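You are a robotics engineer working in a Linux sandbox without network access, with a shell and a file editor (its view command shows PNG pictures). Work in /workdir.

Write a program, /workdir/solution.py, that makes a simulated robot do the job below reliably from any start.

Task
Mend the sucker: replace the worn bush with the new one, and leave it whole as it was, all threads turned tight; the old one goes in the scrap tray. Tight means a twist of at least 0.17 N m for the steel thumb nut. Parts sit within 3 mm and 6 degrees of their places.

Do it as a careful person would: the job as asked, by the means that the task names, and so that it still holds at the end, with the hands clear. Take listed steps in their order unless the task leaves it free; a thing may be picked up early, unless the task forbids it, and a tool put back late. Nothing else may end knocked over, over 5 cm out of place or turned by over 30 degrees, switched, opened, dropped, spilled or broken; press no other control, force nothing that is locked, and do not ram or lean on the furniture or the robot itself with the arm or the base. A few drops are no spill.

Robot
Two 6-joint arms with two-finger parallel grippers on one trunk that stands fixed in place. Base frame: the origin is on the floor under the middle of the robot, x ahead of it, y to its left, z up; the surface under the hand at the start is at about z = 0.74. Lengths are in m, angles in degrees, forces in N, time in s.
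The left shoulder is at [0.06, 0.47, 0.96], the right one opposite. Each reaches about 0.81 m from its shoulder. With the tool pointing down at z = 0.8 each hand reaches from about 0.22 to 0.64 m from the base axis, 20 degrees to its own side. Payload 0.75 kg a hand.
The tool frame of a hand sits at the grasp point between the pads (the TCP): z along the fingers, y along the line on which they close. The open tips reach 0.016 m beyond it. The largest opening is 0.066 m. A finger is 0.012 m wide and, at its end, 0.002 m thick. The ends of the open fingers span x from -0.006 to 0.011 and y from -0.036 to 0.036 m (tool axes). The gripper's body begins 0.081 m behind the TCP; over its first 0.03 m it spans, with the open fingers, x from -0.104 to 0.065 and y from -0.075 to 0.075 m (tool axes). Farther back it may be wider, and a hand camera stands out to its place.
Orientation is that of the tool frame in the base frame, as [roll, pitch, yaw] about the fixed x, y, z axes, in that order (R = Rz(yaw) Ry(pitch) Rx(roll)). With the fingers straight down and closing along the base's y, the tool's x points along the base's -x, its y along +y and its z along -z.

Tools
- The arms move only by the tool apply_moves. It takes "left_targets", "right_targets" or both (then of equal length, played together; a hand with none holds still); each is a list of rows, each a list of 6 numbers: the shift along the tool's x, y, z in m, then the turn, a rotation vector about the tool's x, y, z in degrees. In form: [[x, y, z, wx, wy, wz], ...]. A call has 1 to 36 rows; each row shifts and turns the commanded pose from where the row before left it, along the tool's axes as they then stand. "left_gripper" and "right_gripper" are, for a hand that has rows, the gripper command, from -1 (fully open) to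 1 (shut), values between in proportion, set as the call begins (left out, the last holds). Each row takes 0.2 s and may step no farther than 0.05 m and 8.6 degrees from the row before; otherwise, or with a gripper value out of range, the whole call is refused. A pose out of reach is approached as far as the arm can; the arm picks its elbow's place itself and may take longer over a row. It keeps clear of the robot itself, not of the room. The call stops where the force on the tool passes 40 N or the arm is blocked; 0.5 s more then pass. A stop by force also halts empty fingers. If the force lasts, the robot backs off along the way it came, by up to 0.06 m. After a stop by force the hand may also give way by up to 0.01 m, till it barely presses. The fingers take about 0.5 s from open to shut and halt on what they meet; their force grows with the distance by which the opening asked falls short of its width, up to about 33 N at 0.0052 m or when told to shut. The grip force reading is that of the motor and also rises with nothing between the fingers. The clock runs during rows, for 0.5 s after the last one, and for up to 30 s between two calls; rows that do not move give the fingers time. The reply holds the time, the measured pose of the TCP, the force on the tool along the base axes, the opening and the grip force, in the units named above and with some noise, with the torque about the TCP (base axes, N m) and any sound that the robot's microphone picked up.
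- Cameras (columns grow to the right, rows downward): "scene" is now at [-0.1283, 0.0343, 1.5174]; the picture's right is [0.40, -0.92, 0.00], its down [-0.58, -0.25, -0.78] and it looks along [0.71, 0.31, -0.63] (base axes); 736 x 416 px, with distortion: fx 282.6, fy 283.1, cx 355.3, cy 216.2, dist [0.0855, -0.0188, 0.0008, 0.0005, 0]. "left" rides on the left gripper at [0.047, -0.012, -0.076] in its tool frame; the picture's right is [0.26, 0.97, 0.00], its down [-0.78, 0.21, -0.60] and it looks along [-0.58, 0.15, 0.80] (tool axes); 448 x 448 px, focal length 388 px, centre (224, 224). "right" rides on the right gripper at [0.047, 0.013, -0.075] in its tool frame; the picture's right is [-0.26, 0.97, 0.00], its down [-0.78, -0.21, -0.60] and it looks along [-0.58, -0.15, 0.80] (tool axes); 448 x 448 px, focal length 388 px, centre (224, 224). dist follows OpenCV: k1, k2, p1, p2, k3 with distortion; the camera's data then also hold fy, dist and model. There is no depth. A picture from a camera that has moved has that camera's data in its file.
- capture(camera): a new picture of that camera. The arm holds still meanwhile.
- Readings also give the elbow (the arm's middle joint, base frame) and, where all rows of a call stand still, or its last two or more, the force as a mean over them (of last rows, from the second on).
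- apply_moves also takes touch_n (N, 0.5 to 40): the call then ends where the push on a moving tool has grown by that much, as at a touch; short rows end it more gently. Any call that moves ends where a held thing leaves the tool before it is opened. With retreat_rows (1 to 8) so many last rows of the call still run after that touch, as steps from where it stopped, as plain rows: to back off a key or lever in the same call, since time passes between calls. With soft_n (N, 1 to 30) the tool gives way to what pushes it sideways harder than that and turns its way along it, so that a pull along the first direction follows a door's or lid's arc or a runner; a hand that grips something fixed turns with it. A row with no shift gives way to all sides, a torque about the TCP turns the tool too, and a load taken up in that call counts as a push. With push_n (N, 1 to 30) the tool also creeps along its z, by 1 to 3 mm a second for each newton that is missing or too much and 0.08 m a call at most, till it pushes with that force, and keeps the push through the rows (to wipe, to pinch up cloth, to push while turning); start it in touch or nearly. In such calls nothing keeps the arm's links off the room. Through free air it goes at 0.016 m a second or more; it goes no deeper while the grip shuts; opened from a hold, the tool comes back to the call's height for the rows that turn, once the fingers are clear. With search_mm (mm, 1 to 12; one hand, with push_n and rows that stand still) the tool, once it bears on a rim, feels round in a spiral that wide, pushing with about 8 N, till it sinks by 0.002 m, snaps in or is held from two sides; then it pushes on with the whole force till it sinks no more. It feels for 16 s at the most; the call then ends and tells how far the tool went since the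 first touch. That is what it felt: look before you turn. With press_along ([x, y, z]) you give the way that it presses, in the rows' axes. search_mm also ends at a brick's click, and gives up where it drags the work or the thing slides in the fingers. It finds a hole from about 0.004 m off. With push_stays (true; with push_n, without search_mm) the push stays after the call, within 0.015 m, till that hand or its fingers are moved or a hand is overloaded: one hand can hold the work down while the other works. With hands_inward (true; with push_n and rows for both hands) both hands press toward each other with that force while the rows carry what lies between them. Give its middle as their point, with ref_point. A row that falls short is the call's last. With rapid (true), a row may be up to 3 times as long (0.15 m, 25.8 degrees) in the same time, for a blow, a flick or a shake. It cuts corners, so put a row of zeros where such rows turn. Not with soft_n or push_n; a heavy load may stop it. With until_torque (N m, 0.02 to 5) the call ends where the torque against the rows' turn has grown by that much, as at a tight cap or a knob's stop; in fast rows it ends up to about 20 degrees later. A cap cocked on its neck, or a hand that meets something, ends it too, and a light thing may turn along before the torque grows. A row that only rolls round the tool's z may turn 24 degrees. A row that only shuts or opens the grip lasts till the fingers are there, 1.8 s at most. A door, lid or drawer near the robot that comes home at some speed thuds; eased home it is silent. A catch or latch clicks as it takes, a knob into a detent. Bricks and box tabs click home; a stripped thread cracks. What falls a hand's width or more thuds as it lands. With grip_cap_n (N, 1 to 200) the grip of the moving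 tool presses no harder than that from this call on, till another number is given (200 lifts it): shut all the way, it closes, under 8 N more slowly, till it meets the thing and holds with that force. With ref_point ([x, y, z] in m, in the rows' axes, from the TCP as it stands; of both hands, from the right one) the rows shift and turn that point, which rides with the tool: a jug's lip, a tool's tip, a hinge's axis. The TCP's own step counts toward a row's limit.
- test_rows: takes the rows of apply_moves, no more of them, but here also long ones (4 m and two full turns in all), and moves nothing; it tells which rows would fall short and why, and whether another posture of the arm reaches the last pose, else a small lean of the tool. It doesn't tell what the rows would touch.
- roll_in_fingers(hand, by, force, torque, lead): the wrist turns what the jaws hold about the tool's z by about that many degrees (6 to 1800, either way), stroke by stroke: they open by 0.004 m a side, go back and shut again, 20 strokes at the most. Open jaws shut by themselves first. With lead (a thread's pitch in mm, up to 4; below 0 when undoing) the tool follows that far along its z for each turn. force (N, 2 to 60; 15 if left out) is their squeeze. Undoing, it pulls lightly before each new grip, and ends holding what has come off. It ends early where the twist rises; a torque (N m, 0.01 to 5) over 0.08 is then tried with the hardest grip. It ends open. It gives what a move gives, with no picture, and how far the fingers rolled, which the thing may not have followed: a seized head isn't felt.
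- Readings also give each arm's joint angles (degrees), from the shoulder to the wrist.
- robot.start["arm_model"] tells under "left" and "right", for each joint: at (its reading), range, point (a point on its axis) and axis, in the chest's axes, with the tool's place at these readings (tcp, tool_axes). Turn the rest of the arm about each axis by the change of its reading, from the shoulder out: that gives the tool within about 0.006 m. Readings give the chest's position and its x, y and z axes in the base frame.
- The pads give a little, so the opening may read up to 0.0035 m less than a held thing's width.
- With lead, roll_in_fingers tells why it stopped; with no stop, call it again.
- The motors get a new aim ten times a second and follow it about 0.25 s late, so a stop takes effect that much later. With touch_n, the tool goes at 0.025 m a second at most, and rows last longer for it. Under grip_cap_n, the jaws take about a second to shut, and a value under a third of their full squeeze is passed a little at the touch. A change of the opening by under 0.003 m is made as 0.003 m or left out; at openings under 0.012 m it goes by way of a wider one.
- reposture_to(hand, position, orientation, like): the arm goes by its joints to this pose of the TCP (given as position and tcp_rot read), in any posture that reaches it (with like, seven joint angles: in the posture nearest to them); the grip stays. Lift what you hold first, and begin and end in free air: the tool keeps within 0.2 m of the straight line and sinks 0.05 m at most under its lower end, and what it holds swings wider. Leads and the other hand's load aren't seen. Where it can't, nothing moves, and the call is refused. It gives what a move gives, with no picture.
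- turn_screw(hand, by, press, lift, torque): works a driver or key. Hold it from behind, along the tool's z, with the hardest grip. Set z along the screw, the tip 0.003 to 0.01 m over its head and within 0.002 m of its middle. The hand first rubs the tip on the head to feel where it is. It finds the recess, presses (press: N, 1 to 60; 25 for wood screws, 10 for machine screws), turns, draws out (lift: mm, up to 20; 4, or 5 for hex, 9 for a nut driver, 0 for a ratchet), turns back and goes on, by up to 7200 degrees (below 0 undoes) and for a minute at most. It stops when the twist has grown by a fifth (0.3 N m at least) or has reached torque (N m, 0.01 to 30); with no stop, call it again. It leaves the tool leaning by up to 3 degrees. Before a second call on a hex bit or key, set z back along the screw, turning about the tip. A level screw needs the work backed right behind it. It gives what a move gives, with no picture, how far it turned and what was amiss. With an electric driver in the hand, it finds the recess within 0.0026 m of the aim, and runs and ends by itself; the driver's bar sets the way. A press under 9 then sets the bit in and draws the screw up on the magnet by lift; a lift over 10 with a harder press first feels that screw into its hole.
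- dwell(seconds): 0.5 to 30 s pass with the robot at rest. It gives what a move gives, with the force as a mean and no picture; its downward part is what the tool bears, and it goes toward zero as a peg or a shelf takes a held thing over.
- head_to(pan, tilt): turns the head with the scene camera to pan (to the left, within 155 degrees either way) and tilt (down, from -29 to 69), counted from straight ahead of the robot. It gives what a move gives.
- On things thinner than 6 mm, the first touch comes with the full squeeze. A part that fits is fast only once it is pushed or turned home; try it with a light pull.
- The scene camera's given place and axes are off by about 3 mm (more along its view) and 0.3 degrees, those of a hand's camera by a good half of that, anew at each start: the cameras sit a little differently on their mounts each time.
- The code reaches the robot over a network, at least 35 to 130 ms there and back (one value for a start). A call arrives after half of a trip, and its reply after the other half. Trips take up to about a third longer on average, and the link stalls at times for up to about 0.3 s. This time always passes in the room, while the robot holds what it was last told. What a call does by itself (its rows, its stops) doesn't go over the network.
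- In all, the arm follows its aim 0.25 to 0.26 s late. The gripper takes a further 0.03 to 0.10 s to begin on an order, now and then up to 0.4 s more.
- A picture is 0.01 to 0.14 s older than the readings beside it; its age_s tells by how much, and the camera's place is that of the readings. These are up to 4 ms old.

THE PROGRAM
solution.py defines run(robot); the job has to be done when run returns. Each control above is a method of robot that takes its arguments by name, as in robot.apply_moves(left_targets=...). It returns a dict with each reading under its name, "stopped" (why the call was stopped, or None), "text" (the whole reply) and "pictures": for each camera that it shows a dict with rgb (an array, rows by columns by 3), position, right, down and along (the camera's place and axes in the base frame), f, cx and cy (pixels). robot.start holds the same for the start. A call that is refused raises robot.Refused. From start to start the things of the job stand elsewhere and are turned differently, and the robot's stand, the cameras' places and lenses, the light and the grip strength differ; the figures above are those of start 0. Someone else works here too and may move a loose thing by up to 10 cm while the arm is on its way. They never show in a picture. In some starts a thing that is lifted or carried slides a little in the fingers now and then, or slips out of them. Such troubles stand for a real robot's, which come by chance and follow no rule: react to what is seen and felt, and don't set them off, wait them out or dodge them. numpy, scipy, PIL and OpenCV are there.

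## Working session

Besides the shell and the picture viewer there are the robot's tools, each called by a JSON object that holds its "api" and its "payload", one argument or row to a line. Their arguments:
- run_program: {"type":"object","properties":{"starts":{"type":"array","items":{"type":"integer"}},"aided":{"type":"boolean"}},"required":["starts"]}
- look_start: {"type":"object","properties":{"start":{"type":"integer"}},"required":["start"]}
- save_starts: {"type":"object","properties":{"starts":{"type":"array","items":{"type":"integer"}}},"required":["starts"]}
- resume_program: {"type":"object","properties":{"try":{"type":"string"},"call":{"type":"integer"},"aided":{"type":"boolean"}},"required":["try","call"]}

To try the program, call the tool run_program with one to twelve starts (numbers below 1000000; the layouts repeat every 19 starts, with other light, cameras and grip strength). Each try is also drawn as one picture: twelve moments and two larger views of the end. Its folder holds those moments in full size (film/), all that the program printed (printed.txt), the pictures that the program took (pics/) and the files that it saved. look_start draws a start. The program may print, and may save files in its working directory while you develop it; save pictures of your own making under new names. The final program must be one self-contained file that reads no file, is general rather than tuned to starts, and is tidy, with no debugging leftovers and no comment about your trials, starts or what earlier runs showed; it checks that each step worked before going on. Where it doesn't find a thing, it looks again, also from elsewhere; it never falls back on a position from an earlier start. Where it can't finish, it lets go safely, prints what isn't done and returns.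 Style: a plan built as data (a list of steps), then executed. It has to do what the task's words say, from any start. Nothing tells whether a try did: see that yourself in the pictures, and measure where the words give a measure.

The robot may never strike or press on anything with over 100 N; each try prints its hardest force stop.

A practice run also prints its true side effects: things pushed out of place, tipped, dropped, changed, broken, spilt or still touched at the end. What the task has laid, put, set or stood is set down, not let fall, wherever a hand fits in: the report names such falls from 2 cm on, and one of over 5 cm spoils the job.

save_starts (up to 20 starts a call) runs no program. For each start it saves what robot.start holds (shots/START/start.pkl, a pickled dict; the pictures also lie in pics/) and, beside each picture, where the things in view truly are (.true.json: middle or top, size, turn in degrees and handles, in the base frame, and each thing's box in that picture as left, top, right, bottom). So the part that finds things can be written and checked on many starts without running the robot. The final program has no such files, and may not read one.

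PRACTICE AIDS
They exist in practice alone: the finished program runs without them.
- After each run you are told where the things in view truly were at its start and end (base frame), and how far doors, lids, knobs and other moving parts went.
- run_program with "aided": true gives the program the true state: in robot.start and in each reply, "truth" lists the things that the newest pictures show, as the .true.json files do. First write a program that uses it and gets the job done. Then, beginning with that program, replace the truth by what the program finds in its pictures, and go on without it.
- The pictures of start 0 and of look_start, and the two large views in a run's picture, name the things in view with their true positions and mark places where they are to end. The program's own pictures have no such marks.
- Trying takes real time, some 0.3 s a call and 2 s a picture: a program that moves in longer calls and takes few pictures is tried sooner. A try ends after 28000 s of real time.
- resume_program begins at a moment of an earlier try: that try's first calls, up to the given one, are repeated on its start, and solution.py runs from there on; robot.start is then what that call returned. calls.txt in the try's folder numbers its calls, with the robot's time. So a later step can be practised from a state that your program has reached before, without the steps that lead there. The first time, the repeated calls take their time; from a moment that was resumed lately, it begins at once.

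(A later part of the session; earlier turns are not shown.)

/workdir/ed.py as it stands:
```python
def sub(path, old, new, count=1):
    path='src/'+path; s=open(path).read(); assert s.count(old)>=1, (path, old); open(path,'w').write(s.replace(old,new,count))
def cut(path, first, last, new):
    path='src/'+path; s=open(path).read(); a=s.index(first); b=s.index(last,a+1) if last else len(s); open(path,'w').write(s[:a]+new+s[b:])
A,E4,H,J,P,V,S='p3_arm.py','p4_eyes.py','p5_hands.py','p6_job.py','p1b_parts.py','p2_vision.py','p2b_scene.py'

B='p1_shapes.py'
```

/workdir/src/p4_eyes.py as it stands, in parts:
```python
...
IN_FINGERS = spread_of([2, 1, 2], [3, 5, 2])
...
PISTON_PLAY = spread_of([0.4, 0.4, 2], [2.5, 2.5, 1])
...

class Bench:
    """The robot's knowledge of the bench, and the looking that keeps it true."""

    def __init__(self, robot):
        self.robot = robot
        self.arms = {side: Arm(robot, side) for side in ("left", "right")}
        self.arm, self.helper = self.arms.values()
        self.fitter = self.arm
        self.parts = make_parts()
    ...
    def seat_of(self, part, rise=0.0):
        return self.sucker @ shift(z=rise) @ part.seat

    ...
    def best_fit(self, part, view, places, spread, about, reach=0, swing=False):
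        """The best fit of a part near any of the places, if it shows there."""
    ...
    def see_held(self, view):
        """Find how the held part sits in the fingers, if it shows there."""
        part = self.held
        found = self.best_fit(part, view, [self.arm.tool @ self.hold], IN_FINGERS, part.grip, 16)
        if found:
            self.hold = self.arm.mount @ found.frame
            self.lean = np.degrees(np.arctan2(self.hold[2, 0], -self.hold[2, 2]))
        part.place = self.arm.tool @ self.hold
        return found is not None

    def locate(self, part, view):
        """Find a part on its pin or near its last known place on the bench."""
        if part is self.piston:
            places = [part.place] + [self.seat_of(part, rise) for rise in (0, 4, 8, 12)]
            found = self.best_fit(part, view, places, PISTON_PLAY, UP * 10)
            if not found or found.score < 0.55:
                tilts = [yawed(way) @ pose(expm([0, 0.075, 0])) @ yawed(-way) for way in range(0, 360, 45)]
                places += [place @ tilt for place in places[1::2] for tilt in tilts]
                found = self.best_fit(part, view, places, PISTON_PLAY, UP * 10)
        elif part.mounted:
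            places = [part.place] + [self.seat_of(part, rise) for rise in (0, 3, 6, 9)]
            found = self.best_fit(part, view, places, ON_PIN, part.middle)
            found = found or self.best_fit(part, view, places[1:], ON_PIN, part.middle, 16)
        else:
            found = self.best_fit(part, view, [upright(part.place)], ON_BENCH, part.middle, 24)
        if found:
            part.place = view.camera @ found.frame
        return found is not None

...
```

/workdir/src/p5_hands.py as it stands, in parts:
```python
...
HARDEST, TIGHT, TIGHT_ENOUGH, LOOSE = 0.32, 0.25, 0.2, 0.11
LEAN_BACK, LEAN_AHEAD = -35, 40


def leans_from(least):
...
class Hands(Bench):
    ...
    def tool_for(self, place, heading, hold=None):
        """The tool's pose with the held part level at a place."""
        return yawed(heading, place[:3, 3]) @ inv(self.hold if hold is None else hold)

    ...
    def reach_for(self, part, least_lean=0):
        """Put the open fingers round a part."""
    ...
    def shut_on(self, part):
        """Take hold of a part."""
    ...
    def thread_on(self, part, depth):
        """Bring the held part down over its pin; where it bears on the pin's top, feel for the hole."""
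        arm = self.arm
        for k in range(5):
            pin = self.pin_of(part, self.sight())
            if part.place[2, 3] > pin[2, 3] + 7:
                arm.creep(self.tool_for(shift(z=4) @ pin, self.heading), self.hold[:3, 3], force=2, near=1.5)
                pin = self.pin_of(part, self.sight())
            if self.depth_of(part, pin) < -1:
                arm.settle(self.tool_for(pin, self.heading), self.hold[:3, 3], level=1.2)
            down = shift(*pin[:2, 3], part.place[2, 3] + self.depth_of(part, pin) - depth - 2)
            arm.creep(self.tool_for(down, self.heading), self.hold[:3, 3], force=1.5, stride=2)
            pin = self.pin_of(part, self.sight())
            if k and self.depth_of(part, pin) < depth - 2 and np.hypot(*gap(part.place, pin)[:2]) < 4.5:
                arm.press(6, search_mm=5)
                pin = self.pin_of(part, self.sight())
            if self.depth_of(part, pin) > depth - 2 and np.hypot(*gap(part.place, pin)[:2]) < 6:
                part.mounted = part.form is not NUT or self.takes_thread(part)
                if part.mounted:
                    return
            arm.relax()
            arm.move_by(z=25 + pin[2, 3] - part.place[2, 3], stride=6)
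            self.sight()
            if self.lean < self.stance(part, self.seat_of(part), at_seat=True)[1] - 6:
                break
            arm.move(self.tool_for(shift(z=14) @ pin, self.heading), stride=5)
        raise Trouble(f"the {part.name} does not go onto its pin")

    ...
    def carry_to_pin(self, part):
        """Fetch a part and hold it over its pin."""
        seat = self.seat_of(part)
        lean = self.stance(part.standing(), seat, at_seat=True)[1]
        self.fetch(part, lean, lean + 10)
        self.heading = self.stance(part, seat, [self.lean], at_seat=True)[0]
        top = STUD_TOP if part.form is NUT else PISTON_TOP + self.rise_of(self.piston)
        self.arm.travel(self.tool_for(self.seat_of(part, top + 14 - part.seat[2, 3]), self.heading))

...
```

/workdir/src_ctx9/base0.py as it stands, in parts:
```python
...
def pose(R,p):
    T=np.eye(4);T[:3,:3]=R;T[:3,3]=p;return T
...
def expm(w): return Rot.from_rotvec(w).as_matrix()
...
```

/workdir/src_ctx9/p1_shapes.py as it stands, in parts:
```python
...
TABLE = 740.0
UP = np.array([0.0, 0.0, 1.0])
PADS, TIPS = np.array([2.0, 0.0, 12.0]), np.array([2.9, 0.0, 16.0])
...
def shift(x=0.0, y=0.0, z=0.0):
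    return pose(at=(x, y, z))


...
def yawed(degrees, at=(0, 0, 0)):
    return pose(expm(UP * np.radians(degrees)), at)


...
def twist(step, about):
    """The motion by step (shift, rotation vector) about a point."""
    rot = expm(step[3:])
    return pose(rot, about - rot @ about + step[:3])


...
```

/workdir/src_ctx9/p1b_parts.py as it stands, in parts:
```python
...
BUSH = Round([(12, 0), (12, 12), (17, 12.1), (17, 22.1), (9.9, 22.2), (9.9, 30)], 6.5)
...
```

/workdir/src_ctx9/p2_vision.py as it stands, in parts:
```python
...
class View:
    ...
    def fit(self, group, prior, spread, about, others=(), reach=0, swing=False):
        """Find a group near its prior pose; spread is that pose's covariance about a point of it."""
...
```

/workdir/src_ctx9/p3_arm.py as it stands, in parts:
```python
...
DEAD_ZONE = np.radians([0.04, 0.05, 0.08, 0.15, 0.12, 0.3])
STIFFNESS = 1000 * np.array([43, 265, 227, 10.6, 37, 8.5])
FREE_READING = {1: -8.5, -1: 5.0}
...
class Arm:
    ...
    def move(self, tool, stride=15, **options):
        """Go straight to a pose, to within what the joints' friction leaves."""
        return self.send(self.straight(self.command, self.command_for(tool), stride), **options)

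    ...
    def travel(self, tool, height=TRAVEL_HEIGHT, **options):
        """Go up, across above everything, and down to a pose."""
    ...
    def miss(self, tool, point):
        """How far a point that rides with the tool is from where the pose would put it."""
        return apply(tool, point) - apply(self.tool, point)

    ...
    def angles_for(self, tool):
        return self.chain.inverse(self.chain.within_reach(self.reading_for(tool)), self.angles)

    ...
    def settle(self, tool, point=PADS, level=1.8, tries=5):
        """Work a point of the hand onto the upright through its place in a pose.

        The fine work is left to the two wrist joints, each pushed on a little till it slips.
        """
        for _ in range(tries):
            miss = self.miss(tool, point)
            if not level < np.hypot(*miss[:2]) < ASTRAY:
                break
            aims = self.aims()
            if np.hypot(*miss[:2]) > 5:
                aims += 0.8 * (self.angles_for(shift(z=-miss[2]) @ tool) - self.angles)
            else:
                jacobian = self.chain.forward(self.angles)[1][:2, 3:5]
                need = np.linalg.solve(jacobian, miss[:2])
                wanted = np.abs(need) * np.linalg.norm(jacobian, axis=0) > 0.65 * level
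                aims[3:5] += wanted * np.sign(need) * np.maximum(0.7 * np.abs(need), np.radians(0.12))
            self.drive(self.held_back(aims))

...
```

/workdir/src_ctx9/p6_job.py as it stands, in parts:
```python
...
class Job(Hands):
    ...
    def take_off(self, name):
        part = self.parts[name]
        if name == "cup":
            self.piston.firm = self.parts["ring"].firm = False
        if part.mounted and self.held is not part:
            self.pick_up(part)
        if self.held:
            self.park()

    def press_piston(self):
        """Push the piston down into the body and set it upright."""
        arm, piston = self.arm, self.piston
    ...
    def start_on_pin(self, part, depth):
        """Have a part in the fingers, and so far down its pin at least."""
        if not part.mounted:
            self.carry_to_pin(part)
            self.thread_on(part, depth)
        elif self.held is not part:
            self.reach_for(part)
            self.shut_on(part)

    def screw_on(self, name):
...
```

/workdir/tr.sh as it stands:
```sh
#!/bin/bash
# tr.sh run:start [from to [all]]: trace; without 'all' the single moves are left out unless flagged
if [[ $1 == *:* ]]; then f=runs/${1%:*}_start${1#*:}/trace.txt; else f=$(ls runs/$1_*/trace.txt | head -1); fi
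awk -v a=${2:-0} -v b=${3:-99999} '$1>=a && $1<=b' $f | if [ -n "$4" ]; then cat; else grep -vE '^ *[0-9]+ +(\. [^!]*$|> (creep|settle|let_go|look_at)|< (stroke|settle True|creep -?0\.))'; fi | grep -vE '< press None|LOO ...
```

```bash
cd /workdir && ./tr.sh 050:40 880 905 | grep -v "< sight\|stance" | cut -c1-150; echo; ./tr.sh 050:45 470 492 all | grep -v "< sight\|stance" | cut -c1-140; echo;  ./tr.sh 050:42 570 610 | grep -v "< sight\|stance" | cut -c1-140
```

```text
886 < creep 2.91
887 < see_held cup 0.73/89 moved [-1.6 0.2 0.9] [-1.3 1.3 0] foot [-2.9 -6.8 107.8] tilt 1.9 | true [-3 -7] foot 109 tilt 1
887 < locate piston True 0.56/26 foot [0 0.1 16] mid [-0.1 -0.1] tilt 0.3 | true [1 0] foot 16 tilt 1
890 < see_held cup 0.68/96 moved [0.3 0.1 -0.5] [-0.4 -1.5 -0] foot [-4.3 -7 123.5] tilt 2.0 | true [-5 -8] foot 125 tilt 0
892 < see_held cup 0.71/96 moved [-0.3 -0.1 0.5] [-0.4 1.2 -0] foot [-5.2 -1.9 118.1] tilt 2.3 | true [-5 -2] foot 118 tilt 2
892 < locate piston True 0.52/60 foot [0 0.1 24.1] mid [-2.1 -3.5] tilt 5.2 | true [1 1] foot 16 tilt 1
899 < creep -1.80
900 < see_held cup 0.72/80 moved [-0.4 -0.1 0.8] [0.4 1.2 -0] foot [-7.5 -9 102.8] tilt 1.6 | true [-7 -10] foot 103 tilt 3
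900 < locate piston False 0.13/35 foot [0 0.1 24.1] mid [-2.1 -3.5] tilt 5.2 | true [1 1] foot 16 tilt 1
903 > press_on cup 18
905 < locate cup False 0.22/141 foot [-7.5 -9.1 102.7] mid [-7.2 -9.1] tilt 1.6 | true [-90 -207] foot -10 tilt 67
905 < press_on RAISED Trouble the cup is not on its pin
905 STEP RAISED the cup is not on its pin
905 > recover

470 foot [-63.5 -212.5 -0.4] hd -41 lag [0 -1.1 -0.2 0.4 0.4 -0.5] eff -15.0 w 18.5 g 33 F [0 0 9] Tz 0.06 tw 0.03 
471 foot [-63 -212 -0.5] hd -41 lag [-0.1 -1.4 -0.2 0.8 0.5 -0.8] eff -18.1 w 18.5 g 33 F [-4 4 16] Tz 0.02 tw 0.01 
472 foot [-61.7 -209.6 -0.2] hd -41 lag [0 -0.9 0.1 -0.4 0.2 0.3] eff -12.0 w 18.5 g 34 F [0 0 3] Tz 0.09 tw 0.04 
472 < creep 3.79
472 > let_go
474 pads [-65.7 -213.8 28.4] hd -41 lag [-0.1 0 0 -0.2 0.1 0] eff 0.3 w 31.5 g 0 F [1 0 -3] Tz 0.05 tw 0.02 
475 pads [-67.3 -215.3 53.3] hd -41 lag [0.1 0.6 0.3 -0.8 -0.3 0.9] eff 8.4 w 31.5 g 0 F [-1 1 -9] Tz -0.04 tw -0.02 
476 < locate new bush True 0.72/250 foot [-62.5 -209.7 0.1] mid [-62.5 -209.8] tilt 0.3 | true [-62 -209] foot 0 tilt 0
476 > reach_for new bush 9
477 pads [-63.2 -209.9 50.2] hd -41 lag [0 -0.7 -0.4 -0.1 0.3 -0.1] eff -9.5 w 49.4 g 0 F [1 -1 4] Tz -0.05 tw -0.04 
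478 < locate new bush True 0.77/234 foot [-62.5 -209.6 0.1] mid [-62.6 -209.7] tilt 0.4 | true [-62 -209] foot 0 tilt 0
479 pads [-62.1 -209.3 27.1] hd -41 lag [0 -0.7 -0.6 -0.2 0.5 0.1] eff -9.1 w 49.4 g 0 F [0 -1 5] Tz -0.08 tw -0.04 
480 < locate new bush True 0.75/242 foot [-62.6 -209.9 0.4] mid [-62.6 -209.8] tilt 0.2 | true [-62 -209] foot 0 tilt 0
480 > creep @[-62.6 -209.8 32] force=3 near=1
481 pads [-62.3 -209.6 23.6] hd -40 lag [0 -0.6 -0.7 -0.2 0.7 0] eff -7.4 w 49.4 g 0 F [2 -1 5] Tz -0.07 tw -0.04 
482 pads [-62.6 -209.8 20.7] hd -40 lag [0 -0.7 -0.5 -0.2 0.3 0.2] eff -8.8 w 49.4 g 0 F [2 0 6] Tz 0.04 tw 0.03 
482 < creep 0.82
482 > settle @[-62.6 -209.8 32]
483 pads [-62.6 -209.8 20.6] hd -40 lag [-0.2 -0.7 -0.5 0.3 0.3 -0.4] eff -8.6 w 32.0 g 33 F [4 -2 7] Tz -0.1 tw -0.05 
484 > creep @[-62.6 -209.6 52.7] force=8 stride=8 near=6
485 foot [-63.1 -210.7 5] hd -40 lag [0 1 0.1 -0.1 0.1 -0] eff 12.9 w 32.0 g 33 F [0 0 -11] Tz 0.06 tw 0.02 
486 foot [-58.6 -205.7 14.9] hd -40 lag [0 1 0.1 0.2 0.1 -0.4] eff 12.8 w 32.0 g 33 F [1 0 -11] Tz -0.1 tw -0.07 
486 < creep 5.43
487 < see_held new bush 0.68/209 moved [0.4 0.1 -0.5] [-0.2 -0.2 -0] foot [-58.4 -205.5 14.7] tilt 1.4 | true [-58 -205] foot 14 tilt 1
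488 foot [-1.9 -5.6 116.9] hd -40 lag [0.2 -1.1 0.7 -0.2 0.2 0.3] eff -8.8 w 31.7 g 33 F [-10 6 -0] Tz 0.0 tw 0.02 
488 > thread_on new bush 6
489 < see_held new bush 0.71/217 moved [0.1 0 -4] [0.1 3.9 0] foot [-2.5 -6.2 113.4] tilt 5.0 | true [-1 -5] foot 111 tilt 5
489 < locate piston True 0.79/92 foot [0 0 15.9] mid [0 0] tilt 0.1 | true [0 0] foot 16 tilt 0
489 > settle @[-0.6 -1 145.7] [6.85 0.02 36.16] level=1.20
490 foot [-8.4 -14.8 109.2] hd -41 lag [0.1 0 -0.9 0 0.1 -0.2] eff -0.2 w 31.7 g 33 F [16 -10 3] Tz -0.01 tw -0.03 
491 foot [-14.9 -24.8 97.8] hd -41 lag [0.1 0.5 -0.2 0 0.1 -0.3] eff 4.3 w 31.7 g 33 F [16 -10 -2] Tz -0.02 tw -0.02 
491 > creep @[-0.6 -1 137.7] [6.85 0.02 36.16] force=1.50 stride=2
491 < creep RAISED Trouble the left hand has been forced off its way
491 < thread_on RAISED Trouble the left hand has been forced off its way
491 STEP RAISED the left hand has been forced off its way
491 > recover

587 < creep RAISED Trouble the left hand has been forced off its way
587 < push_home RAISED Trouble the left hand has been forced off its way
587 STEP RAISED the left hand has been forced off its way
587 > recover
593 ##### put_on new bush
593 > reach_for new bush
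595 < locate new bush False 0.22/147 foot [23.4 -10.4 69.4] mid [22.7 -10.2] tilt 2.5 | true [-24 -94] foot 0 tilt 0
595 > search new bush
597 < locate new bush False 0.18/259 foot [23.4 -10.4 69.4] mid [22.7 -10.2] tilt 2.5 | true [-24 -94] foot 0 tilt 0
597 < scan new bush True 0.76/168 foot [-23.6 -94.5 0.6] mid [-23.6 -94.5] tilt 0.1 | true [-24 -94] foot 0 tilt 0
599 < scan new bush True 0.76/242 foot [-23.3 -94.8 0.3] mid [-23.5 -94.8] tilt 0.7 | true [-24 -94] foot 0 tilt 0
601 < locate new bush True 0.68/232 foot [-22.8 -94.7 0.4] mid [-23.1 -94.8] tilt 0.9 | true [-24 -94] foot 0 tilt 0
605 < creep -2.47
609 > push_home new bush
609 < creep RAISED Trouble the left hand has been forced off its way
609 < push_home RAISED Trouble the left hand has been forced off its way
609 STEP RAISED the left hand has been forced off its way
609 > recover
```

```bash
cd /workdir && ./tr.sh 050:42 555 596 all | grep -v "stance" | cut -c1-150; ./tr.sh 050:42 604 625 all | grep -v "stance" | cut -c1-150
```

```text
555 foot [17.6 -6.4 91.9] hd -35 lag [0.9 -2 -0.2 0 0.8 0] eff -16.1 w 32.0 g 33 F [-14 8 15] Tz 0.06 tw -0.06 
556 foot [14 -6.7 90.7] hd -50 lag [0.6 -2.1 0 0 1 1.6] eff -17.1 w 32.0 g 33 F [-15 8 17] Tz 0.34 tw 0.20 
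557 foot [18.8 -5.5 91.7] hd -35 lag [0.8 -2 -0.3 0.1 0.4 0.1] eff -15.9 w 32.0 g 33 F [-19 10 14] Tz 0.16 tw 0.01 
558 foot [15.3 -5.6 90.7] hd -51 lag [0.6 -2 -0.5 0 1.1 1.5] eff -15.9 w 32.0 g 33 F [-12 6 18] Tz 0.26 tw 0.14 
559 foot [20.1 -4.5 91.7] hd -36 lag [0.8 -2 -0.7 0.2 0.1 -0.5] eff -16.3 w 32.0 g 32 F [-6 1 14] Tz 0.0 tw -0.13 
560 foot [15.7 -5 90.5] hd -51 lag [0.6 -2.2 -0.2 0.1 0.3 0.9] eff -18.1 w 32.0 g 34 F [-3 -1 19] Tz 0.13 tw 0.07 
561 foot [19.6 -3.8 91.5] hd -36 lag [0.7 -2 -0.4 0.2 -0.3 -0.6] eff -16.2 w 32.0 g 34 F [-11 5 12] Tz 0.06 tw -0.07 
562 foot [15.6 -4.4 90.3] hd -51 lag [0.6 -2 -0.4 0.1 0.4 1.2] eff -16.3 w 32.0 g 33 F [-11 7 15] Tz 0.24 tw 0.14 
563 foot [18.8 -4.3 91.5] hd -36 lag [0.7 -2.1 -0.5 0.2 -0.2 -0.8] eff -17.3 w 32.0 g 33 F [-2 -1 14] Tz -0.05 tw -0.16 
564 foot [14.9 -4.9 90.2] hd -50 lag [0.6 -2 -0.5 0.2 0.7 1.4] eff -15.8 w 32.0 g 33 F [-6 3 16] Tz 0.29 tw 0.20 
565 foot [17.2 -7 86.3] hd -35 lag [0.9 -1.8 -0.5 0.1 0.2 -0] eff -14.4 w 32.0 g 33 F [-6 1 9] Tz 0.12 tw -0.01 
566 foot [11.2 -10.9 73.5] hd -50 lag [0.6 -0.9 -0.2 0.2 0.5 0.9] eff -7.7 w 32.0 g 32 F [-4 -1 5] Tz 0.09 tw 0.07 
567 foot [13.3 -10.7 70.5] hd -35 lag [0.7 -1 -0.2 0.2 0.3 -0.3] eff -8.0 w 32.0 g 33 F [1 -1 4] Tz 0.01 tw -0.03 
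568 foot [11.5 -11.3 68.5] hd -49 lag [0.8 -1.2 -0.1 0.1 1 1.5] eff -9.9 w 32.0 g 33 F [-5 1 10] Tz 0.25 tw 0.16 
569 foot [16.8 -10.2 69.4] hd -36 lag [0.8 -1.7 0 0.5 -0.1 -0.7] eff -13.5 w 32.0 g 33 F [3 -5 13] Tz 0.02 tw -0.12 
570 foot [13 -11.3 68] hd -51 lag [0.7 -2 -0.2 0.2 0.4 1] eff -16.5 w 32.0 g 32 F [-8 2 16] Tz 0.26 tw 0.10 
571 foot [17.2 -10.2 69.5] hd -36 lag [0.8 -2.3 -0.2 0.2 -0.2 -1] eff -18.4 w 32.0 g 33 F [-6 2 15] Tz -0.07 tw -0.21 
572 foot [12.9 -11.2 68.2] hd -51 lag [0.5 -2 0.1 0.2 0.7 1.1] eff -16.5 w 32.0 g 33 F [-18 10 17] Tz 0.28 tw 0.13 
573 foot [17.7 -10.2 69.4] hd -36 lag [0.8 -2 -0.3 0.3 0.6 -0.4] eff -16.5 w 32.0 g 33 F [-16 8 15] Tz 0.13 tw -0.05 
574 foot [13.7 -10.9 68.1] hd -49 lag [0.6 -2 -0.2 0.3 1.2 2.1] eff -16.4 w 32.0 g 33 F [-16 8 19] Tz 0.45 tw 0.32 
575 foot [18 -9.9 69.6] hd -36 lag [0.8 -2.2 -0.3 0.4 0.4 -0.4] eff -18.1 w 32.0 g 33 F [-16 8 16] Tz 0.16 tw -0.03 
576 foot [13.6 -11.1 67.9] hd -50 lag [0.6 -2.1 0.1 0.1 1.1 2.3] eff -17.0 w 32.0 g 33 F [-12 4 19] Tz 0.52 tw 0.34 
577 foot [18 -10.1 69.6] hd -36 lag [0.8 -2.3 0.1 0.3 0.6 -0.3] eff -18.4 w 32.0 g 33 F [-11 5 18] Tz 0.08 tw -0.08 
578 foot [14.1 -10.8 68.2] hd -50 lag [0.6 -2 0.4 0.2 1.4 2.6] eff -16.7 w 32.0 g 33 F [-14 7 19] Tz 0.49 tw 0.36 
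579 foot [18.5 -10 69.7] hd -35 lag [0.8 -2.1 0.1 0.2 0.9 0.2] eff -16.9 w 32.0 g 33 F [-11 4 15] Tz 0.14 tw -0.00 
580 foot [14.9 -11 68.3] hd -49 lag [0.6 -2.1 0.3 0.4 1.5 2.8] eff -16.9 w 32.0 g 32 F [-19 10 18] Tz 0.54 tw 0.42 
581 foot [18.7 -9.7 69.4] hd -36 lag [0.8 -2.2 0.3 0.5 0.5 -0.6] eff -17.5 w 32.0 g 32 F [-13 6 16] Tz 0.1 tw -0.08 
582 foot [15.1 -11 68] hd -49 lag [0.7 -2.1 0.5 0.3 1.2 3] eff -16.8 w 32.0 g 33 F [-15 8 21] Tz 0.63 tw 0.47 
583 foot [19.5 -9.6 69.6] hd -35 lag [0.9 -2 0.1 0.1 0.9 0.2] eff -16.6 w 32.0 g 33 F [-19 11 16] Tz 0.15 tw -0.00 
584 foot [15.8 -11.2 68.1] hd -48 lag [0.7 -2.1 0.4 0.1 1.5 3.2] eff -17.1 w 32.0 g 33 F [-13 7 21] Tz 0.54 tw 0.43 
585 foot [20.3 -9.8 69.6] hd -34 lag [0.8 -2.1 0.1 0.2 0.8 0.3] eff -16.8 w 32.0 g 33 F [-17 10 16] Tz 0.18 tw 0.04 
586 foot [18 -11.4 68.4] hd -48 lag [0.6 -2 0.2 0.6 1.4 2.3] eff -16.6 w 32.0 g 33 F [-18 8 19] Tz 0.51 tw 0.36 
587 foot [23.1 -10.3 69.3] hd -35 lag [1 -2 -0.1 0.3 0.5 -0.1] eff -16.0 w 32.0 g 33 F [-14 6 13] Tz 0.03 tw -0.10 
587 < creep RAISED Trouble the left hand has been forced off its way
587 < push_home RAISED Trouble the left hand has been forced off its way
587 STEP RAISED the left hand has been forced off its way
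587 > recover
588 > let_go 0
590 pads [29.6 -16.4 90.5] hd -35 lag [0.9 -0.1 0.1 0.2 0.2 0.2] eff -0.6 w 48.6 g 0 F [-8 4 -0] Tz 0.06 tw -0.01 
591 pads [29.6 -16.4 90.5] hd -35 lag [0.9 -0.1 0.1 0.2 0.2 0.2] eff -0.6 w 48.6 g 0 F [-9 4 1] Tz 0.13 tw 0.02 
592 pads [36.3 -21.3 90.8] hd -35 lag [1.5 -0.1 0.1 0.9 0.2 0.1] eff -0.7 w 63.6 g 0 F [-1 -1 -0] Tz 0.13 tw 0.01 
593 pads [22.5 -11.3 148.6] hd -35 lag [-0.1 0.7 0.3 0.3 0.1 -0.3] eff 5.4 w 63.9 g 0 F [0 0 -7] Tz 0.02 tw 0.02 
593 ##### put_on new bush
593 > reach_for new bush
594 pads [18.9 -11.9 153] hd -40 lag [-0.3 -1.1 0.8 0.2 -0.4 -0.1] eff -9.0 w 49.0 g 0 F [-16 10 -3] Tz -0.01 tw 0.02 
595 < sight 0.70/197 corr [-0.2 0.1 0.4] [-0.1 -0.1 0]
595 < locate new bush False 0.22/147 foot [23.4 -10.4 69.4] mid [22.7 -10.2] tilt 2.5 | true [-24 -94] foot 0 tilt 0
595 > search new bush
595 > look_at [528.98 142.67 740] 260 0
596 pads [-5.6 -85.8 142.7] hd -35 lag [-0.1 0.9 -0.5 -0.1 -0.1 0.1] eff 8.3 w 66.0 g 0 F [14 -11 -2] Tz 0.01 tw 0.01 
604 pads [-25.3 -96.5 20.9] hd -103 lag [-0.1 -0.7 -0.3 -0.1 -0.1 0.1] eff -6.9 w 49.0 g 0 F [-2 2 4] Tz 0.01 tw 0.02 
605 pads [-25.5 -98.1 17.4] hd -103 lag [-0.1 -0.5 -0.1 -0.2 0.3 0.2] eff -5.0 w 49.0 g 0 F [-3 1 4] Tz 0.01 tw 0.02 
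605 < creep -2.47
605 > settle @[-21.2 -95.2 31.9]
606 pads [-24.3 -97.1 17.5] hd -103 lag [-0.1 -0.5 -0.2 0 0.7 0.1] eff -4.9 w 49.0 g 0 F [-4 4 4] Tz -0.05 tw -0.01 
607 pads [-23.1 -94.6 17.5] hd -103 lag [-0.1 -0.5 -0.2 -0.1 0.4 0.1] eff -5.0 w 49.0 g 0 F [-1 1 3] Tz 0.11 tw 0.07 
608 pads [-23.1 -94.6 17.5] hd -103 lag [-0.1 -0.5 -0.2 -0.1 0.4 0.1] eff -5.0 w 33.3 g 34 F [-3 2 3] Tz 0.07 tw 0.05 
609 > push_home new bush
609 > creep @[2 -0.5 65.1] [2.04 0 29.12] force=6.50 wiggle=8
609 < creep RAISED Trouble the left hand has been forced off its way
609 < push_home RAISED Trouble the left hand has been forced off its way
609 STEP RAISED the left hand has been forced off its way
609 > recover
611 foot [-22.1 -94.2 130.7] hd -104 lag [0 1 0.2 -0.1 -0.1 0] eff 9.6 w 33.3 g 33 F [0 -1 -10] Tz -0.01 tw -0.00 
611 ##### put_on new bush
611 > carry_to_pin new bush
612 < see_held new bush 0.65/199 moved [0 0 -0.1] [-0.4 -0.2 0.1] foot [-22.1 -94.5 130.4] tilt 1.3 | true [-22 -94] foot 130 tilt 1
612 < sight 0.82/303 corr [-0.1 0 -0.3] [0 0 -0]
612 > park
612 < free_spot @[-48.2 -195.1 0]
612 > set_down @[-48.2 -195.1 0]
613 foot [-49.5 -195.1 11.1] hd -42 lag [-0.2 -0.8 -0.4 0.3 0.5 -0.6] eff -9.9 w 33.3 g 33 F [2 -1 3] Tz 0.09 tw 0.03 
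614 < see_held new bush 0.64/199 moved [0 0 -0.1] [0.3 0.4 -0] foot [-50 -195.4 10.9] tilt 0.9 | true [-50 -195] foot 11 tilt 1
614 < sight 0.77/43 corr [-0.2 0.2 -0.1] [0.1 0.1 -0]
614 > creep @[-48.3 -193.6 25.2] [2.11 -0.02 29.26] force=3 stride=4
616 foot [-50.1 -196.1 7.1] hd -42 lag [0.1 -0.5 -0.2 -0.1 0.1 -0] eff -6.2 w 33.3 g 32 F [-3 0 4] Tz -0.03 tw -0.03 
617 foot [-49.7 -195 4.2] hd -42 lag [0 -0.6 -0.3 0.1 0.1 -0.3] eff -7.5 w 33.3 g 33 F [2 -2 4] Tz -0.08 tw -0.06 
618 foot [-49.9 -195.5 1.4] hd -42 lag [0 -0.7 -0.4 0.1 0.2 -0.3] eff -9.0 w 33.3 g 32 F [2 -2 4] Tz -0.06 tw -0.05 
619 foot [-50 -195.6 -0.2] hd -42 lag [-0.1 -1.1 -0.3 0.2 0.2 -0.5] eff -13.4 w 33.3 g 33 F [4 -3 10] Tz -0.08 tw -0.06 
620 foot [-50 -195.5 -0.3] hd -42 lag [-0.1 -1.3 -0.2 0.3 0.4 -0.4] eff -15.9 w 33.0 g 33 F [-1 0 13] Tz -0.03 tw -0.02 
621 foot [-50 -195.5 -0.3] hd -42 lag [-0.1 -1.1 -0.1 0.2 0.4 -0.2] eff -13.2 w 33.3 g 33 F [-4 4 12] Tz 0.07 tw 0.03 
621 < creep 3.72
621 > let_go
623 pads [-49.8 -195.5 17.1] hd -42 lag [0 0 0 0 0 0] eff -0.4 w 49.0 g 0 F [2 -2 0] Tz 0.05 tw 0.02 
624 pads [-51.7 -197.4 40.6] hd -42 lag [0 0.9 0.1 -0.1 0 0.2] eff 11.0 w 49.0 g 0 F [-1 2 -10] Tz 0.0 tw 0.01 
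625 < sight 0.74/139 corr [0 0.3 0.4] [0 0 0.1]
625 < locate new bush True 0.72/240 foot [-50 -195.2 0] mid [-50.1 -195.3] tilt 0.7 | true [-50 -195] foot 0 tilt 0
625 > reach_for new bush 6
```

```bash
cd /workdir && ./tr.sh 050:42 522 554 all | grep -v "stance\|< sight" | cut -c1-150
```

```text
522 foot [-3.1 -1 105.3] hd -41 lag [0.2 -1.4 -0.2 0.1 0 -0.3] eff -11.9 w 32.0 g 33 F [-12 5 6] Tz 0.01 tw -0.04 
523 foot [-3.1 -1 105.3] hd -41 lag [0.3 -1.5 -0.3 0.1 0 -0.3] eff -12.5 w 32.0 g 33 F [0 -1 8] Tz -0.03 tw -0.05 
523 < creep 4.30
524 < see_held new bush 0.23/198 MISSED moved [0 0 0] [0 0 0] foot [-3 -1 105.5] tilt 0.1 | true [-1 1] foot 98 tilt 53
524 < locate piston True 0.66/111 foot [0.3 0.1 16.1] mid [-1.5 -0.7] tilt 2.4 | true [-2 -1] foot 16 tilt 3
524 > press 6 search_mm=5
525 ! apply_moves HEARD None None [0.0001, -0.0046, -0.0006] [1.17, -1.41, 8.74] clock 732.2
526 foot [1.6 -0.9 105.1] hd -40 lag [0 -0.1 0.1 0 -0.2 -0] eff -0.7 w 32.0 g 33 F [4 -1 0] Tz -0.01 tw 0.01 
527 < see_held new bush 0.23/198 MISSED moved [0 0 0] [0 0 0] foot [1.6 -0.8 105] tilt 0.1 | true [4 1] foot 97 tilt 53
527 < locate piston True 0.75/110 foot [0.1 0 16.5] mid [0.2 -0.5] tilt 0.5 | true [0 -1] foot 16 tilt 0
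527 > push_home new bush
527 > creep @[-1.1 -1.5 69] [8.06 0 32.07] force=6.50 wiggle=8
528 foot [1.4 -1.1 104.9] hd -49 lag [0.3 -0.9 -0.3 -0.1 -0.2 0.5] eff -7.2 w 32.0 g 33 F [-2 0 3] Tz 0.08 tw 0.07 
529 foot [2 -2 104.8] hd -33 lag [0.4 -1.3 -0.6 -0.1 -0.4 -0.2] eff -10.4 w 32.0 g 33 F [-5 3 6] Tz -0.03 tw -0.08 
530 foot [1.2 -2.7 104.3] hd -49 lag [0.6 -1.6 -0.9 0.2 -0.3 0.1] eff -13.5 w 32.0 g 33 F [3 -3 9] Tz -0.03 tw -0.05 
531 foot [2.4 -3.5 104.6] hd -33 lag [0.5 -2 -1.2 0.3 -0.5 -0.5] eff -16.7 w 32.0 g 33 F [0 -1 14] Tz -0.03 tw -0.07 
532 foot [1.5 -3.1 104.1] hd -49 lag [0.6 -2 -1.1 0.4 -0.4 0.3] eff -16.3 w 32.0 g 33 F [1 -3 14] Tz 0.02 tw 0.01 
533 foot [3.1 -4 104] hd -33 lag [0.6 -2 -1.2 0.3 -0.4 -0.5] eff -16.8 w 32.0 g 33 F [-1 -2 14] Tz 0.01 tw -0.07 
534 foot [1.2 -3.3 103.4] hd -49 lag [0.6 -2 -1.1 0.4 -0.3 0] eff -16.3 w 32.0 g 33 F [0 -2 14] Tz -0.01 tw -0.05 
535 foot [2.8 -4.4 103.5] hd -33 lag [0.6 -2.1 -1.2 0.4 -0.2 -0.8] eff -17.0 w 32.0 g 32 F [-2 -1 16] Tz -0.06 tw -0.12 
536 foot [1.1 -3.1 102.9] hd -49 lag [0.6 -2.1 -0.9 0.5 -0.5 -0.1] eff -17.1 w 32.0 g 33 F [6 -6 15] Tz 0.05 tw 0.00 
537 foot [2.7 -4 102.9] hd -33 lag [0.7 -2 -1 0.3 -0.2 -0.6] eff -16.2 w 32.0 g 33 F [2 -3 13] Tz -0.03 tw -0.09 
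538 foot [-0.8 -7.1 96.9] hd -49 lag [0.7 -1.6 -0.7 0.3 0.3 0.4] eff -13.6 w 32.0 g 33 F [-3 0 14] Tz 0.1 tw -0.00 
539 foot [2.6 -8.6 93.9] hd -33 lag [0.9 -1.8 -0.5 0.4 0.6 -0] eff -15.1 w 32.0 g 33 F [-4 0 14] Tz 0.04 tw -0.04 
540 foot [8.7 -9.3 91.4] hd -50 lag [1.5 -2 -0.4 0.3 0.5 0.5] eff -16.2 w 32.0 g 34 F [-3 -2 14] Tz 0.02 tw -0.08 
541 foot [13.5 -8 91.7] hd -35 lag [0.8 -2.2 -0.5 0.3 0.1 -0.6] eff -18.0 w 32.0 g 33 F [-8 2 16] Tz -0.01 tw -0.14 
542 foot [10.8 -9 90.7] hd -49 lag [0.7 -2 -0.2 0.2 0.7 1.3] eff -16.7 w 32.0 g 33 F [-12 5 17] Tz 0.29 tw 0.17 
543 foot [16 -7.9 91.7] hd -35 lag [0.9 -2 -0.6 0.2 0.3 -0.4] eff -16.0 w 32.0 g 33 F [-16 8 14] Tz 0.06 tw -0.11 
544 foot [11.7 -8.7 90.7] hd -50 lag [0.6 -2.1 -0.4 0.3 0.8 1.1] eff -17.4 w 32.0 g 33 F [-8 4 19] Tz 0.26 tw 0.14 
545 foot [15.8 -8 91.9] hd -35 lag [0.9 -2 -0.7 0.1 0.7 -0.5] eff -16.3 w 32.0 g 33 F [-11 6 14] Tz -0.03 tw -0.15 
546 foot [11.9 -8.9 90.6] hd -50 lag [0.6 -2.2 -0.1 0.3 0.7 1] eff -18.3 w 32.0 g 33 F [-11 5 18] Tz 0.3 tw 0.14 
547 foot [16.1 -7.6 91.8] hd -35 lag [0.8 -2.2 0 0.2 0.1 -0.5] eff -17.9 w 32.0 g 33 F [-8 4 16] Tz 0.09 tw -0.05 
548 foot [12.2 -8.3 90.9] hd -50 lag [0.6 -2 0.2 0.1 1 1.4] eff -16.5 w 32.0 g 33 F [-13 7 17] Tz 0.32 tw 0.17 
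549 foot [16.1 -7.7 91.9] hd -35 lag [0.8 -2.1 0.1 0.1 0.5 -0.3] eff -17.0 w 32.0 g 33 F [-14 7 13] Tz 0.09 tw -0.04 
550 foot [12.6 -8.1 90.9] hd -50 lag [0.6 -2 0.1 0.1 1.2 1.7] eff -16.1 w 32.0 g 33 F [-14 7 18] Tz 0.33 tw 0.21 
551 foot [16.8 -7.4 92.1] hd -35 lag [0.8 -2.1 -0.1 0.2 0.5 -0.3] eff -17.4 w 32.0 g 33 F [-13 7 14] Tz 0.06 tw -0.05 
552 foot [13 -8 90.9] hd -50 lag [0.6 -2 0.2 0.2 1.1 1.5] eff -16.7 w 32.0 g 33 F [-15 7 18] Tz 0.39 tw 0.22 
553 foot [17 -7.2 91.9] hd -35 lag [0.8 -2.1 0.1 0.2 0.5 -0.4] eff -17.3 w 32.0 g 32 F [-13 6 13] Tz 0.07 tw -0.05 
554 foot [13.3 -7.4 90.7] hd -50 lag [0.6 -2 0.2 0.1 1.2 1.6] eff -16.3 w 32.0 g 33 F [-18 10 17] Tz 0.31 tw 0.18 
```

```bash
cd /workdir && ./tr.sh 050:42 440 521 | grep  "see_held\|park\|reach_for\|thread_on\|carry\|####" | cut -c1-150; ./tr.sh 050:42 500 521 all | grep -v "stance\|< sight" | cut -c1-130
```

```text
451 < see_held worn bush 0.44/203 moved [0 0.1 -0.3] [0.4 3 -0] foot [-0.2 1.4 122.1] tilt 2.3 | true [0 2] foot 121 tilt 3
456 < see_held worn bush 0.47/203 moved [-0.1 0 0.1] [-0.1 0.2 -0] foot [279.7 -269.6 15.4] tilt 0.9 | true [279 -268] foot 14 tilt 2
466 ##### press_piston
468 ##### put_on new bush
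468 > carry_to_pin new bush
468 > reach_for new bush 6
478 < see_held new bush 0.57/207 moved [-0.7 0.1 -0.3] [0.2 -2.1 0] foot [-63.1 130.6 26.3] tilt 3.4 | true [-63 129] foot 26 tilt 2
479 > thread_on new bush 6
480 < see_held new bush 0.59/207 moved [-0.4 -0.1 0.5] [-0.4 1.5 0] foot [-3.6 -2.4 109.8] tilt 3.2 | true [-3 -2] foot 108 tilt 3
484 < see_held new bush 0.27/211 MISSED moved [0 0 0] [0 0 0] foot [-5 -9.9 97.1] tilt 3.3 | true [-3 -7] foot 88 tilt 36
487 < see_held new bush 0.26/207 MISSED moved [0 0 0] [0 0 0] foot [-6.2 -12.5 123] tilt 4.5 | true [-4 -10] foot 114 tilt 35
489 < see_held new bush 0.26/201 MISSED moved [0 0 0] [0 0 0] foot [-1.3 -5.1 113.8] tilt 1.3 | true [1 -3] foot 104 tilt 38
501 < see_held new bush 0.23/197 MISSED moved [0 0 0] [0 0 0] foot [2.2 -4.7 104.2] tilt 0.3 | true [4 -2] foot 96 tilt 53
504 < see_held new bush 0.22/198 MISSED moved [0 0 0] [0 0 0] foot [0.5 -8.1 121.3] tilt 1.4 | true [3 -6] foot 113 tilt 52
506 < see_held new bush 0.23/196 MISSED moved [0 0 0] [0 0 0] foot [-3.4 -2.3 117.8] tilt 0.9 | true [-1 0] foot 109 tilt 52
510 < see_held new bush 0.22/198 MISSED moved [0 0 0] [0 0 0] foot [-4.1 -1.1 111.6] tilt 0.3 | true [-2 1] foot 103 tilt 53
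500 foot [1.9 -4.7 104.1] hd -41 lag [0.4 -1.4 -0.4 0.2 0.4 -0.2] eff -11.4 w 32.0 g 32 F [-7 3 8] Tz -0.02 tw -0.06 
500 < creep 2.84
501 < see_held new bush 0.23/197 MISSED moved [0 0 0] [0 0 0] foot [2.2 -4.7 104.2] tilt 0.3 | true [4 -2] foot 96 tilt 53
501 < locate piston True 0.69/107 foot [0.3 -0.1 16.1] mid [-1.2 0.5] tilt 2.1 | true [-1 0] foot 16 tilt 2
503 foot [0.6 -7.9 121.5] hd -41 lag [0 0.7 1 0 -0.5 -0.1] eff 6.1 w 32.0 g 33 F [2 -2 -8] Tz 0.04 tw 0.02 
504 < see_held new bush 0.22/198 MISSED moved [0 0 0] [0 0 0] foot [0.5 -8.1 121.3] tilt 1.4 | true [3 -6] foot 113 tilt 52
505 foot [-3.1 -2.6 117.8] hd -41 lag [0.1 -0.8 -0.1 0 0.3 0.1] eff -6.5 w 32.0 g 33 F [-8 5 -0] Tz 0.0 tw 0.00 
506 < see_held new bush 0.23/196 MISSED moved [0 0 0] [0 0 0] foot [-3.4 -2.3 117.8] tilt 0.9 | true [-1 0] foot 109 tilt 52
506 < locate piston True 0.63/118 foot [0.5 0 16.1] mid [-1.7 -0.3] tilt 2.7 | true [-2 -1] foot 16 tilt 3
506 > creep @[-5 -2.1 146] [8.06 0 32.07] force=2 near=1.50
507 foot [-3.6 -0.5 114.5] hd -41 lag [0.1 -0.7 -0.1 0 0.2 -0.1] eff -5.9 w 32.0 g 33 F [4 -3 3] Tz -0.02 tw -0.03 
508 foot [-3.4 -0.3 114.6] hd -41 lag [0.1 -0.7 -0.5 0 0.6 -0.1] eff -5.8 w 32.0 g 33 F [2 0 2] Tz -0.02 tw -0.02 
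509 foot [-4.2 -1 111.7] hd -41 lag [0.1 -0.7 -0.4 0.1 0.2 -0.1] eff -6.1 w 32.0 g 32 F [1 0 3] Tz 0.05 tw 0.03 
509 < creep -1.27
510 < see_held new bush 0.22/198 MISSED moved [0 0 0] [0 0 0] foot [-4.1 -1.1 111.6] tilt 0.3 | true [-2 1] foot 103 tilt 53
510 < locate piston True 0.60/116 foot [0.4 0 16.1] mid [-1.7 -0.3] tilt 2.6 | true [-2 -1] foot 16 tilt 3
510 > settle @[-5 -2 142] [8.06 0 32.07] level=1.20
510 > creep @[-5 -2 134] [8.06 0 32.07] force=1.50 stride=2
511 foot [-4.7 -1.5 109.9] hd -41 lag [0.1 -0.8 -0.5 0 0.6 -0.1] eff -6.3 w 32.0 g 33 F [2 -1 4] Tz 0.03 tw 0.02 
512 foot [-4.3 -0.6 107.5] hd -41 lag [0 -0.7 -0.6 0.1 0.6 -0.3] eff -5.9 w 32.0 g 34 F [0 -2 4] Tz -0.02 tw -0.04 
513 foot [-3.8 0.2 105.5] hd -41 lag [0 -0.8 -0.4 0.1 0.2 -0.2] eff -6.3 w 32.0 g 33 F [6 -4 5] Tz -0.08 tw -0.05 
514 foot [-3.5 0.6 105.5] hd -40 lag [0 -0.9 -0.5 0.1 0 -0.1] eff -7.7 w 32.0 g 34 F [8 -5 8] Tz -0.01 tw -0.00 
515 foot [-3.1 0.5 105.4] hd -40 lag [0 -1.3 -0.4 0 -0.7 0.2] eff -10.4 w 32.0 g 33 F [12 -7 8] Tz 0.06 tw 0.07 
516 foot [-3.6 -1.3 105.5] hd -41 lag [0.1 -1.6 -0.1 0.1 -0.9 0.2] eff -13.4 w 32.0 g 33 F [-1 0 8] Tz -0.03 tw -0.02 
517 foot [-4.1 -2.4 105.7] hd -41 lag [0.1 -1.5 -0.1 0.1 -0.4 -0] eff -12.6 w 32.0 g 33 F [-6 4 4] Tz 0.03 tw 0.00 
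518 foot [-4.2 -2.5 105.7] hd -41 lag [0.2 -1.9 -0.1 0 -0.5 0.1] eff -15.8 w 32.0 g 33 F [2 -1 10] Tz -0.03 tw -0.01 
519 foot [-4 -2.4 105.7] hd -41 lag [0.1 -1.3 0 0.1 0.1 -0.1] eff -11.0 w 32.0 g 33 F [-2 2 5] Tz 0.01 tw 0.01 
520 foot [-3.5 -1.7 105.4] hd -41 lag [0.2 -1.6 0 0 -0.2 -0] eff -12.7 w 32.0 g 33 F [-11 5 5] Tz 0.02 tw -0.02 
521 foot [-3.6 -1.7 105.3] hd -41 lag [0.2 -1.8 0 0.2 -0.3 -0.3] eff -14.6 w 32.0 g 33 F [-8 3 8] Tz -0.02 tw -0.04 
```

```bash
cd /workdir && python3 - <<'E'
from ed import *
sub(E4,'''            if not found or found.score < 0.55:
                tilts = [yawed(way) @ pose(expm([0, 0.075, 0])) @ yawed(-way) for way in range(0, 360, 45)]
                places += [place @ tilt for place in places[1::2] for tilt in tilts]
                found = self.best_fit(part, view, places, PISTON_PLAY, UP * 10)
''','''            if not (self.held or convincing(found)):
                tilts = [yawed(way) @ pose(expm([0, 0.075, 0])) @ yawed(-way) for way in range(0, 360, 45)]
                places = [place @ tilt for place in places[1::2] for tilt in tilts]
                found = convincing(self.best_fit(part, view, places, PISTON_PLAY, UP * 10)) or found
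''')
sub(E4,'''class Bench:''','''def convincing(fit):
    return fit if fit and fit.score > 0.5 else None


class Bench:''')
sub(E4,'''        found = self.best_fit(part, view, [self.arm.tool @ self.hold], IN_FINGERS, part.grip, 16)
        if found:
''','''        found = self.best_fit(part, view, [self.arm.tool @ self.hold], IN_FINGERS, part.grip, 16)
        if not found and part.form is BUSH:
            swings = [twist(np.radians([0, 0, 0, 0, swing, 0]), PADS) for swing in (-50, -35, -20, 20, 35, 50)]
            places = [self.arm.tool @ swing @ self.hold for swing in swings]
            found = convincing(self.best_fit(part, view, places, IN_FINGERS, part.grip, 24))
        if found:
''')
sub(A,'''            if np.hypot(*miss[:2]) > 5:
                aims += 0.8 * (self.angles_for(shift(z=-miss[2]) @ tool) - self.angles)
''','''            if np.hypot(*miss[:2]) > 5:
                need = self.angles_for(shift(z=-miss[2]) @ tool) - self.angles
                way = np.sign(need) * (np.abs(need) > 2 * DEAD_ZONE)
                aims += 0.7 * need + way * np.maximum(0, BREAKAWAY - way * (aims + self.sag - self.angles))
''')
sub(A,"STIFFNESS =","BREAKAWAY = np.radians([0.1, 0.7, 0.4, 0.15, 0.3, 0.2])\nSTIFFNESS =")
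sub(H,'''            arm.move(self.tool_for(shift(z=14) @ pin, self.heading), stride=5)
''','''            arm.travel(self.tool_for(shift(*pin[:2, 3], TABLE + part.pin + HOVER), self.heading))
''')
sub(H,"self.seat_of(part, top + 14 - part.seat[2, 3])","self.seat_of(part, top + HOVER - part.seat[2, 3])")
sub(H,"LEAN_BACK, LEAN_AHEAD = -35, 40\n","LEAN_BACK, LEAN_AHEAD = -35, 40\nHOVER = 22.0\n")
sub(J,'''        if not part.mounted:
            self.carry_to_pin(part)
            self.thread_on(part, depth)
        elif self.held is not part:
            self.reach_for(part)
            self.shut_on(part)
''','''        if part.mounted and self.held is not part:
            self.reach_for(part)
            self.shut_on(part)
        if not part.mounted:
            self.carry_to_pin(part)
            self.thread_on(part, depth)
''')
E
grep -n "arm.move(\|\.move(" src/p*.py; for r in runs/050_* runs/047_*; do awk '/> thread_on/ {n=$4; f=1; next} f&&/see_held/ {match($0,/foot \[[^]]*\]/); s=substr($0,RSTART+6,RLENGTH-7); split(s,a," "); if (n=="new"||n=="ring"||n=="cup"||n=="plate") printf "%s %.0f %.0f %.0f | ", n, a[1],a[2],a[3]-123; f=0}' $r/trace.txt | cut -c1-110; echo; done
```

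```text
new -4 -2 -5 | plate -2 1 1 | ring -1 -0 -1 | cup 0 2 4 | cup -2 -0 -1 | cup -3 -3 4 | 

new -1 -2 -17 | plate -0 -2 -2 | ring -1 -0 -1 | cup -1 -1 -2 | 

new -3 0 -3 | plate -2 1 -2 | ring -1 0 -2 | cup -1 -0 -1 | cup -4 -0 4 | cup -1 -1 7 | cup -0 -1 -2 | 

new -2 -2 -2 | plate -3 0 -3 | ring -2 -0 -3 | cup 0 -2 -1 | cup -1 -0 6 | 

new -4 -2 -13 | new -3 -3 -6 | plate -1 -3 -4 | ring 0 -3 -3 | cup -2 -0 -2 | cup -1 -0 6 | 

new -1 -3 -6 | plate -3 -1 -3 | ring 0 -2 -0 | cup -1 -2 -2 | 

new -1 -3 -17 | plate -1 -1 -2 | ring -0 -1 -1 | cup 0 -2 -3 | cup -2 0 0 | cup 0 0 2 | 

new -2 -6 -10 | new -2 -3 -5 | plate -0 -1 -2 | ring -2 -1 -2 | cup 0 -2 0 | 

new -1 -1 -5 | plate -2 -0 2 | ring -3 -2 5 | cup 0 -2 -0 | cup -1 -2 -0 | cup -1 -4 -8 | cup -0 -2 -2 | cup 1

new -1 -1 -3 | plate -0 1 -3 | ring -2 1 -2 | cup -1 -1 1 | 

new -2 -2 -6 | plate -2 -1 -3 | ring -1 -0 -3 | cup -0 -2 -2 | cup -2 0 4 | 

new -3 -3 -7 | plate -3 -1 -4 | ring -1 -1 -3 | cup -2 -1 -2 | cup -2 0 1 | cup -2 -1 6 | cup -2 -1 -2 | cup -

new -2 -4 -14 | plate 0 -3 2 | ring -1 1 5 | cup -1 -0 -2 | 

new -2 -2 -6 | plate -2 1 -8 | ring -2 -1 -4 | cup -2 0 -1 | 

new -5 -3 -6 | plate -2 -3 -5 | 

new -2 -1 -3 | plate -1 -0 -5 | ring -0 0 -1 | cup 2 -1 0 | 

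new -1 -1 -4 | plate -1 -2 -4 | ring 0 -2 -1 | cup -1 0 -6 | 

new -1 -3 -18 | plate -1 -1 -4 | 

new -1 -2 -2 | plate -2 -0 -7 | ring -1 0 -1 | cup 0 -0 -3 | 

new -2 -3 -5 | plate -2 -1 -3 | ring 0 -1 -3 | cup -2 0 -4 | 

new -1 -1 -4 | plate -1 -1 -5 | ring -2 -1 -3 | cup -1 -2 -0 | 

new -3 -2 -13 | plate -2 -0 -4 | ring -0 -1 -2 | cup -2 -0 -1 | 

new -2 -1 -4 | plate -3 1 -2 | ring 1 -2 1 | cup -1 -1 -2 | 

new -2 -0 -4 | plate -2 2 -2 | ring -2 1 -1 | cup 1 0 1 | 
```

```bash
cd /workdir && for r in 050_start39 050_start44 050_start42 047_start18 047_start1 050_start40; do grep -B3 -A2 -m1 "> thread_on new" runs/$r/trace.txt | grep "\. foot\|see_held" | sed -E 's/ +/ /g' | cut -c1-170; echo; done
```

```text
 502 . foot [ -1. -1.8 106.2] hd -40 lag [ 0. 0.8 -0.9 -0.1 0.4 -0.1] eff 6.7 w 33.1 g 33 F [14. -8. -2.] Tz -0.02 tw -0.02 
 503 < see_held new bush 0.57/197 moved [-0. -0. 0.] [-0.1 0. 0. ] foot [ -0.8 -1.8 106.3] tilt 1.8 | true [ 0. -1.] foot 105 tilt 3

 450 . foot [ -0.8 -3.3 105.5] hd -39 lag [ 0.2 0.7 -0.4 -0.2 0.2 0.4] eff 5.5 w 33.0 g 33 F [ 18. -11. -1.] Tz -0.01 tw 0.03 
 451 < see_held new bush 0.75/207 moved [-0.1 -0. 0.1] [ 0.1 -0. -0. ] foot [ -1. -2.9 106. ] tilt 1.9 | true [-1. -2.] foot 105 tilt 2

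 479 . foot [ -2.9 -1.6 109.3] hd -40 lag [-0.1 0.3 -0.5 -0.1 0.3 0.2] eff 2.6 w 33.0 g 34 F [ 16. -10. 2.] Tz 0.01 tw 0.02 
 480 < see_held new bush 0.59/207 moved [-0.4 -0.1 0.5] [-0.4 1.5 0. ] foot [ -3.6 -2.4 109.8] tilt 3.2 | true [-3. -2.] foot 108 tilt 3

 482 . foot [ -0.9 -2.7 104.8] hd -42 lag [ 0.1 0.9 -0.7 -0. 0.2 0.2] eff 7.7 w 31.8 g 33 F [ 19. -12. -1.] Tz 0.0 tw -0.00 
 483 < see_held new bush 0.73/203 moved [ 0.1 0. -0.2] [0. 0. 0.] foot [ -1.1 -2.7 104.9] tilt 2.1 | true [-1. -2.] foot 104 tilt 2

 445 . foot [ -1.6 -4. 109.1] hd -40 lag [ 0.1 0.1 -0.1 -0.2 0.2 0. ] eff 1.2 w 32.9 g 33 F [14. -9. 0.] Tz 0.0 tw -0.01 
 446 < see_held new bush 0.54/194 moved [-0.1 -0. 0.1] [-0. 0.4 -0. ] foot [ -1.7 -4. 108.8] tilt 2.0 | true [-1. -4.] foot 108 tilt 3

 471 . foot [ -2.8 0.3 119.1] hd -24 lag [-0.1 -0.7 0. 0. 0.1 -0. ] eff -7.0 w 33.2 g 33 F [-3. 2. 1.] Tz -0.03 tw 0.01 
 472 < see_held new bush 0.68/199 moved [-0. 0. 0.1] [-0.1 1.5 0. ] foot [ -3.2 0.1 120.1] tilt 2.3 | true [-2. 1.] foot 118 tilt 2
```

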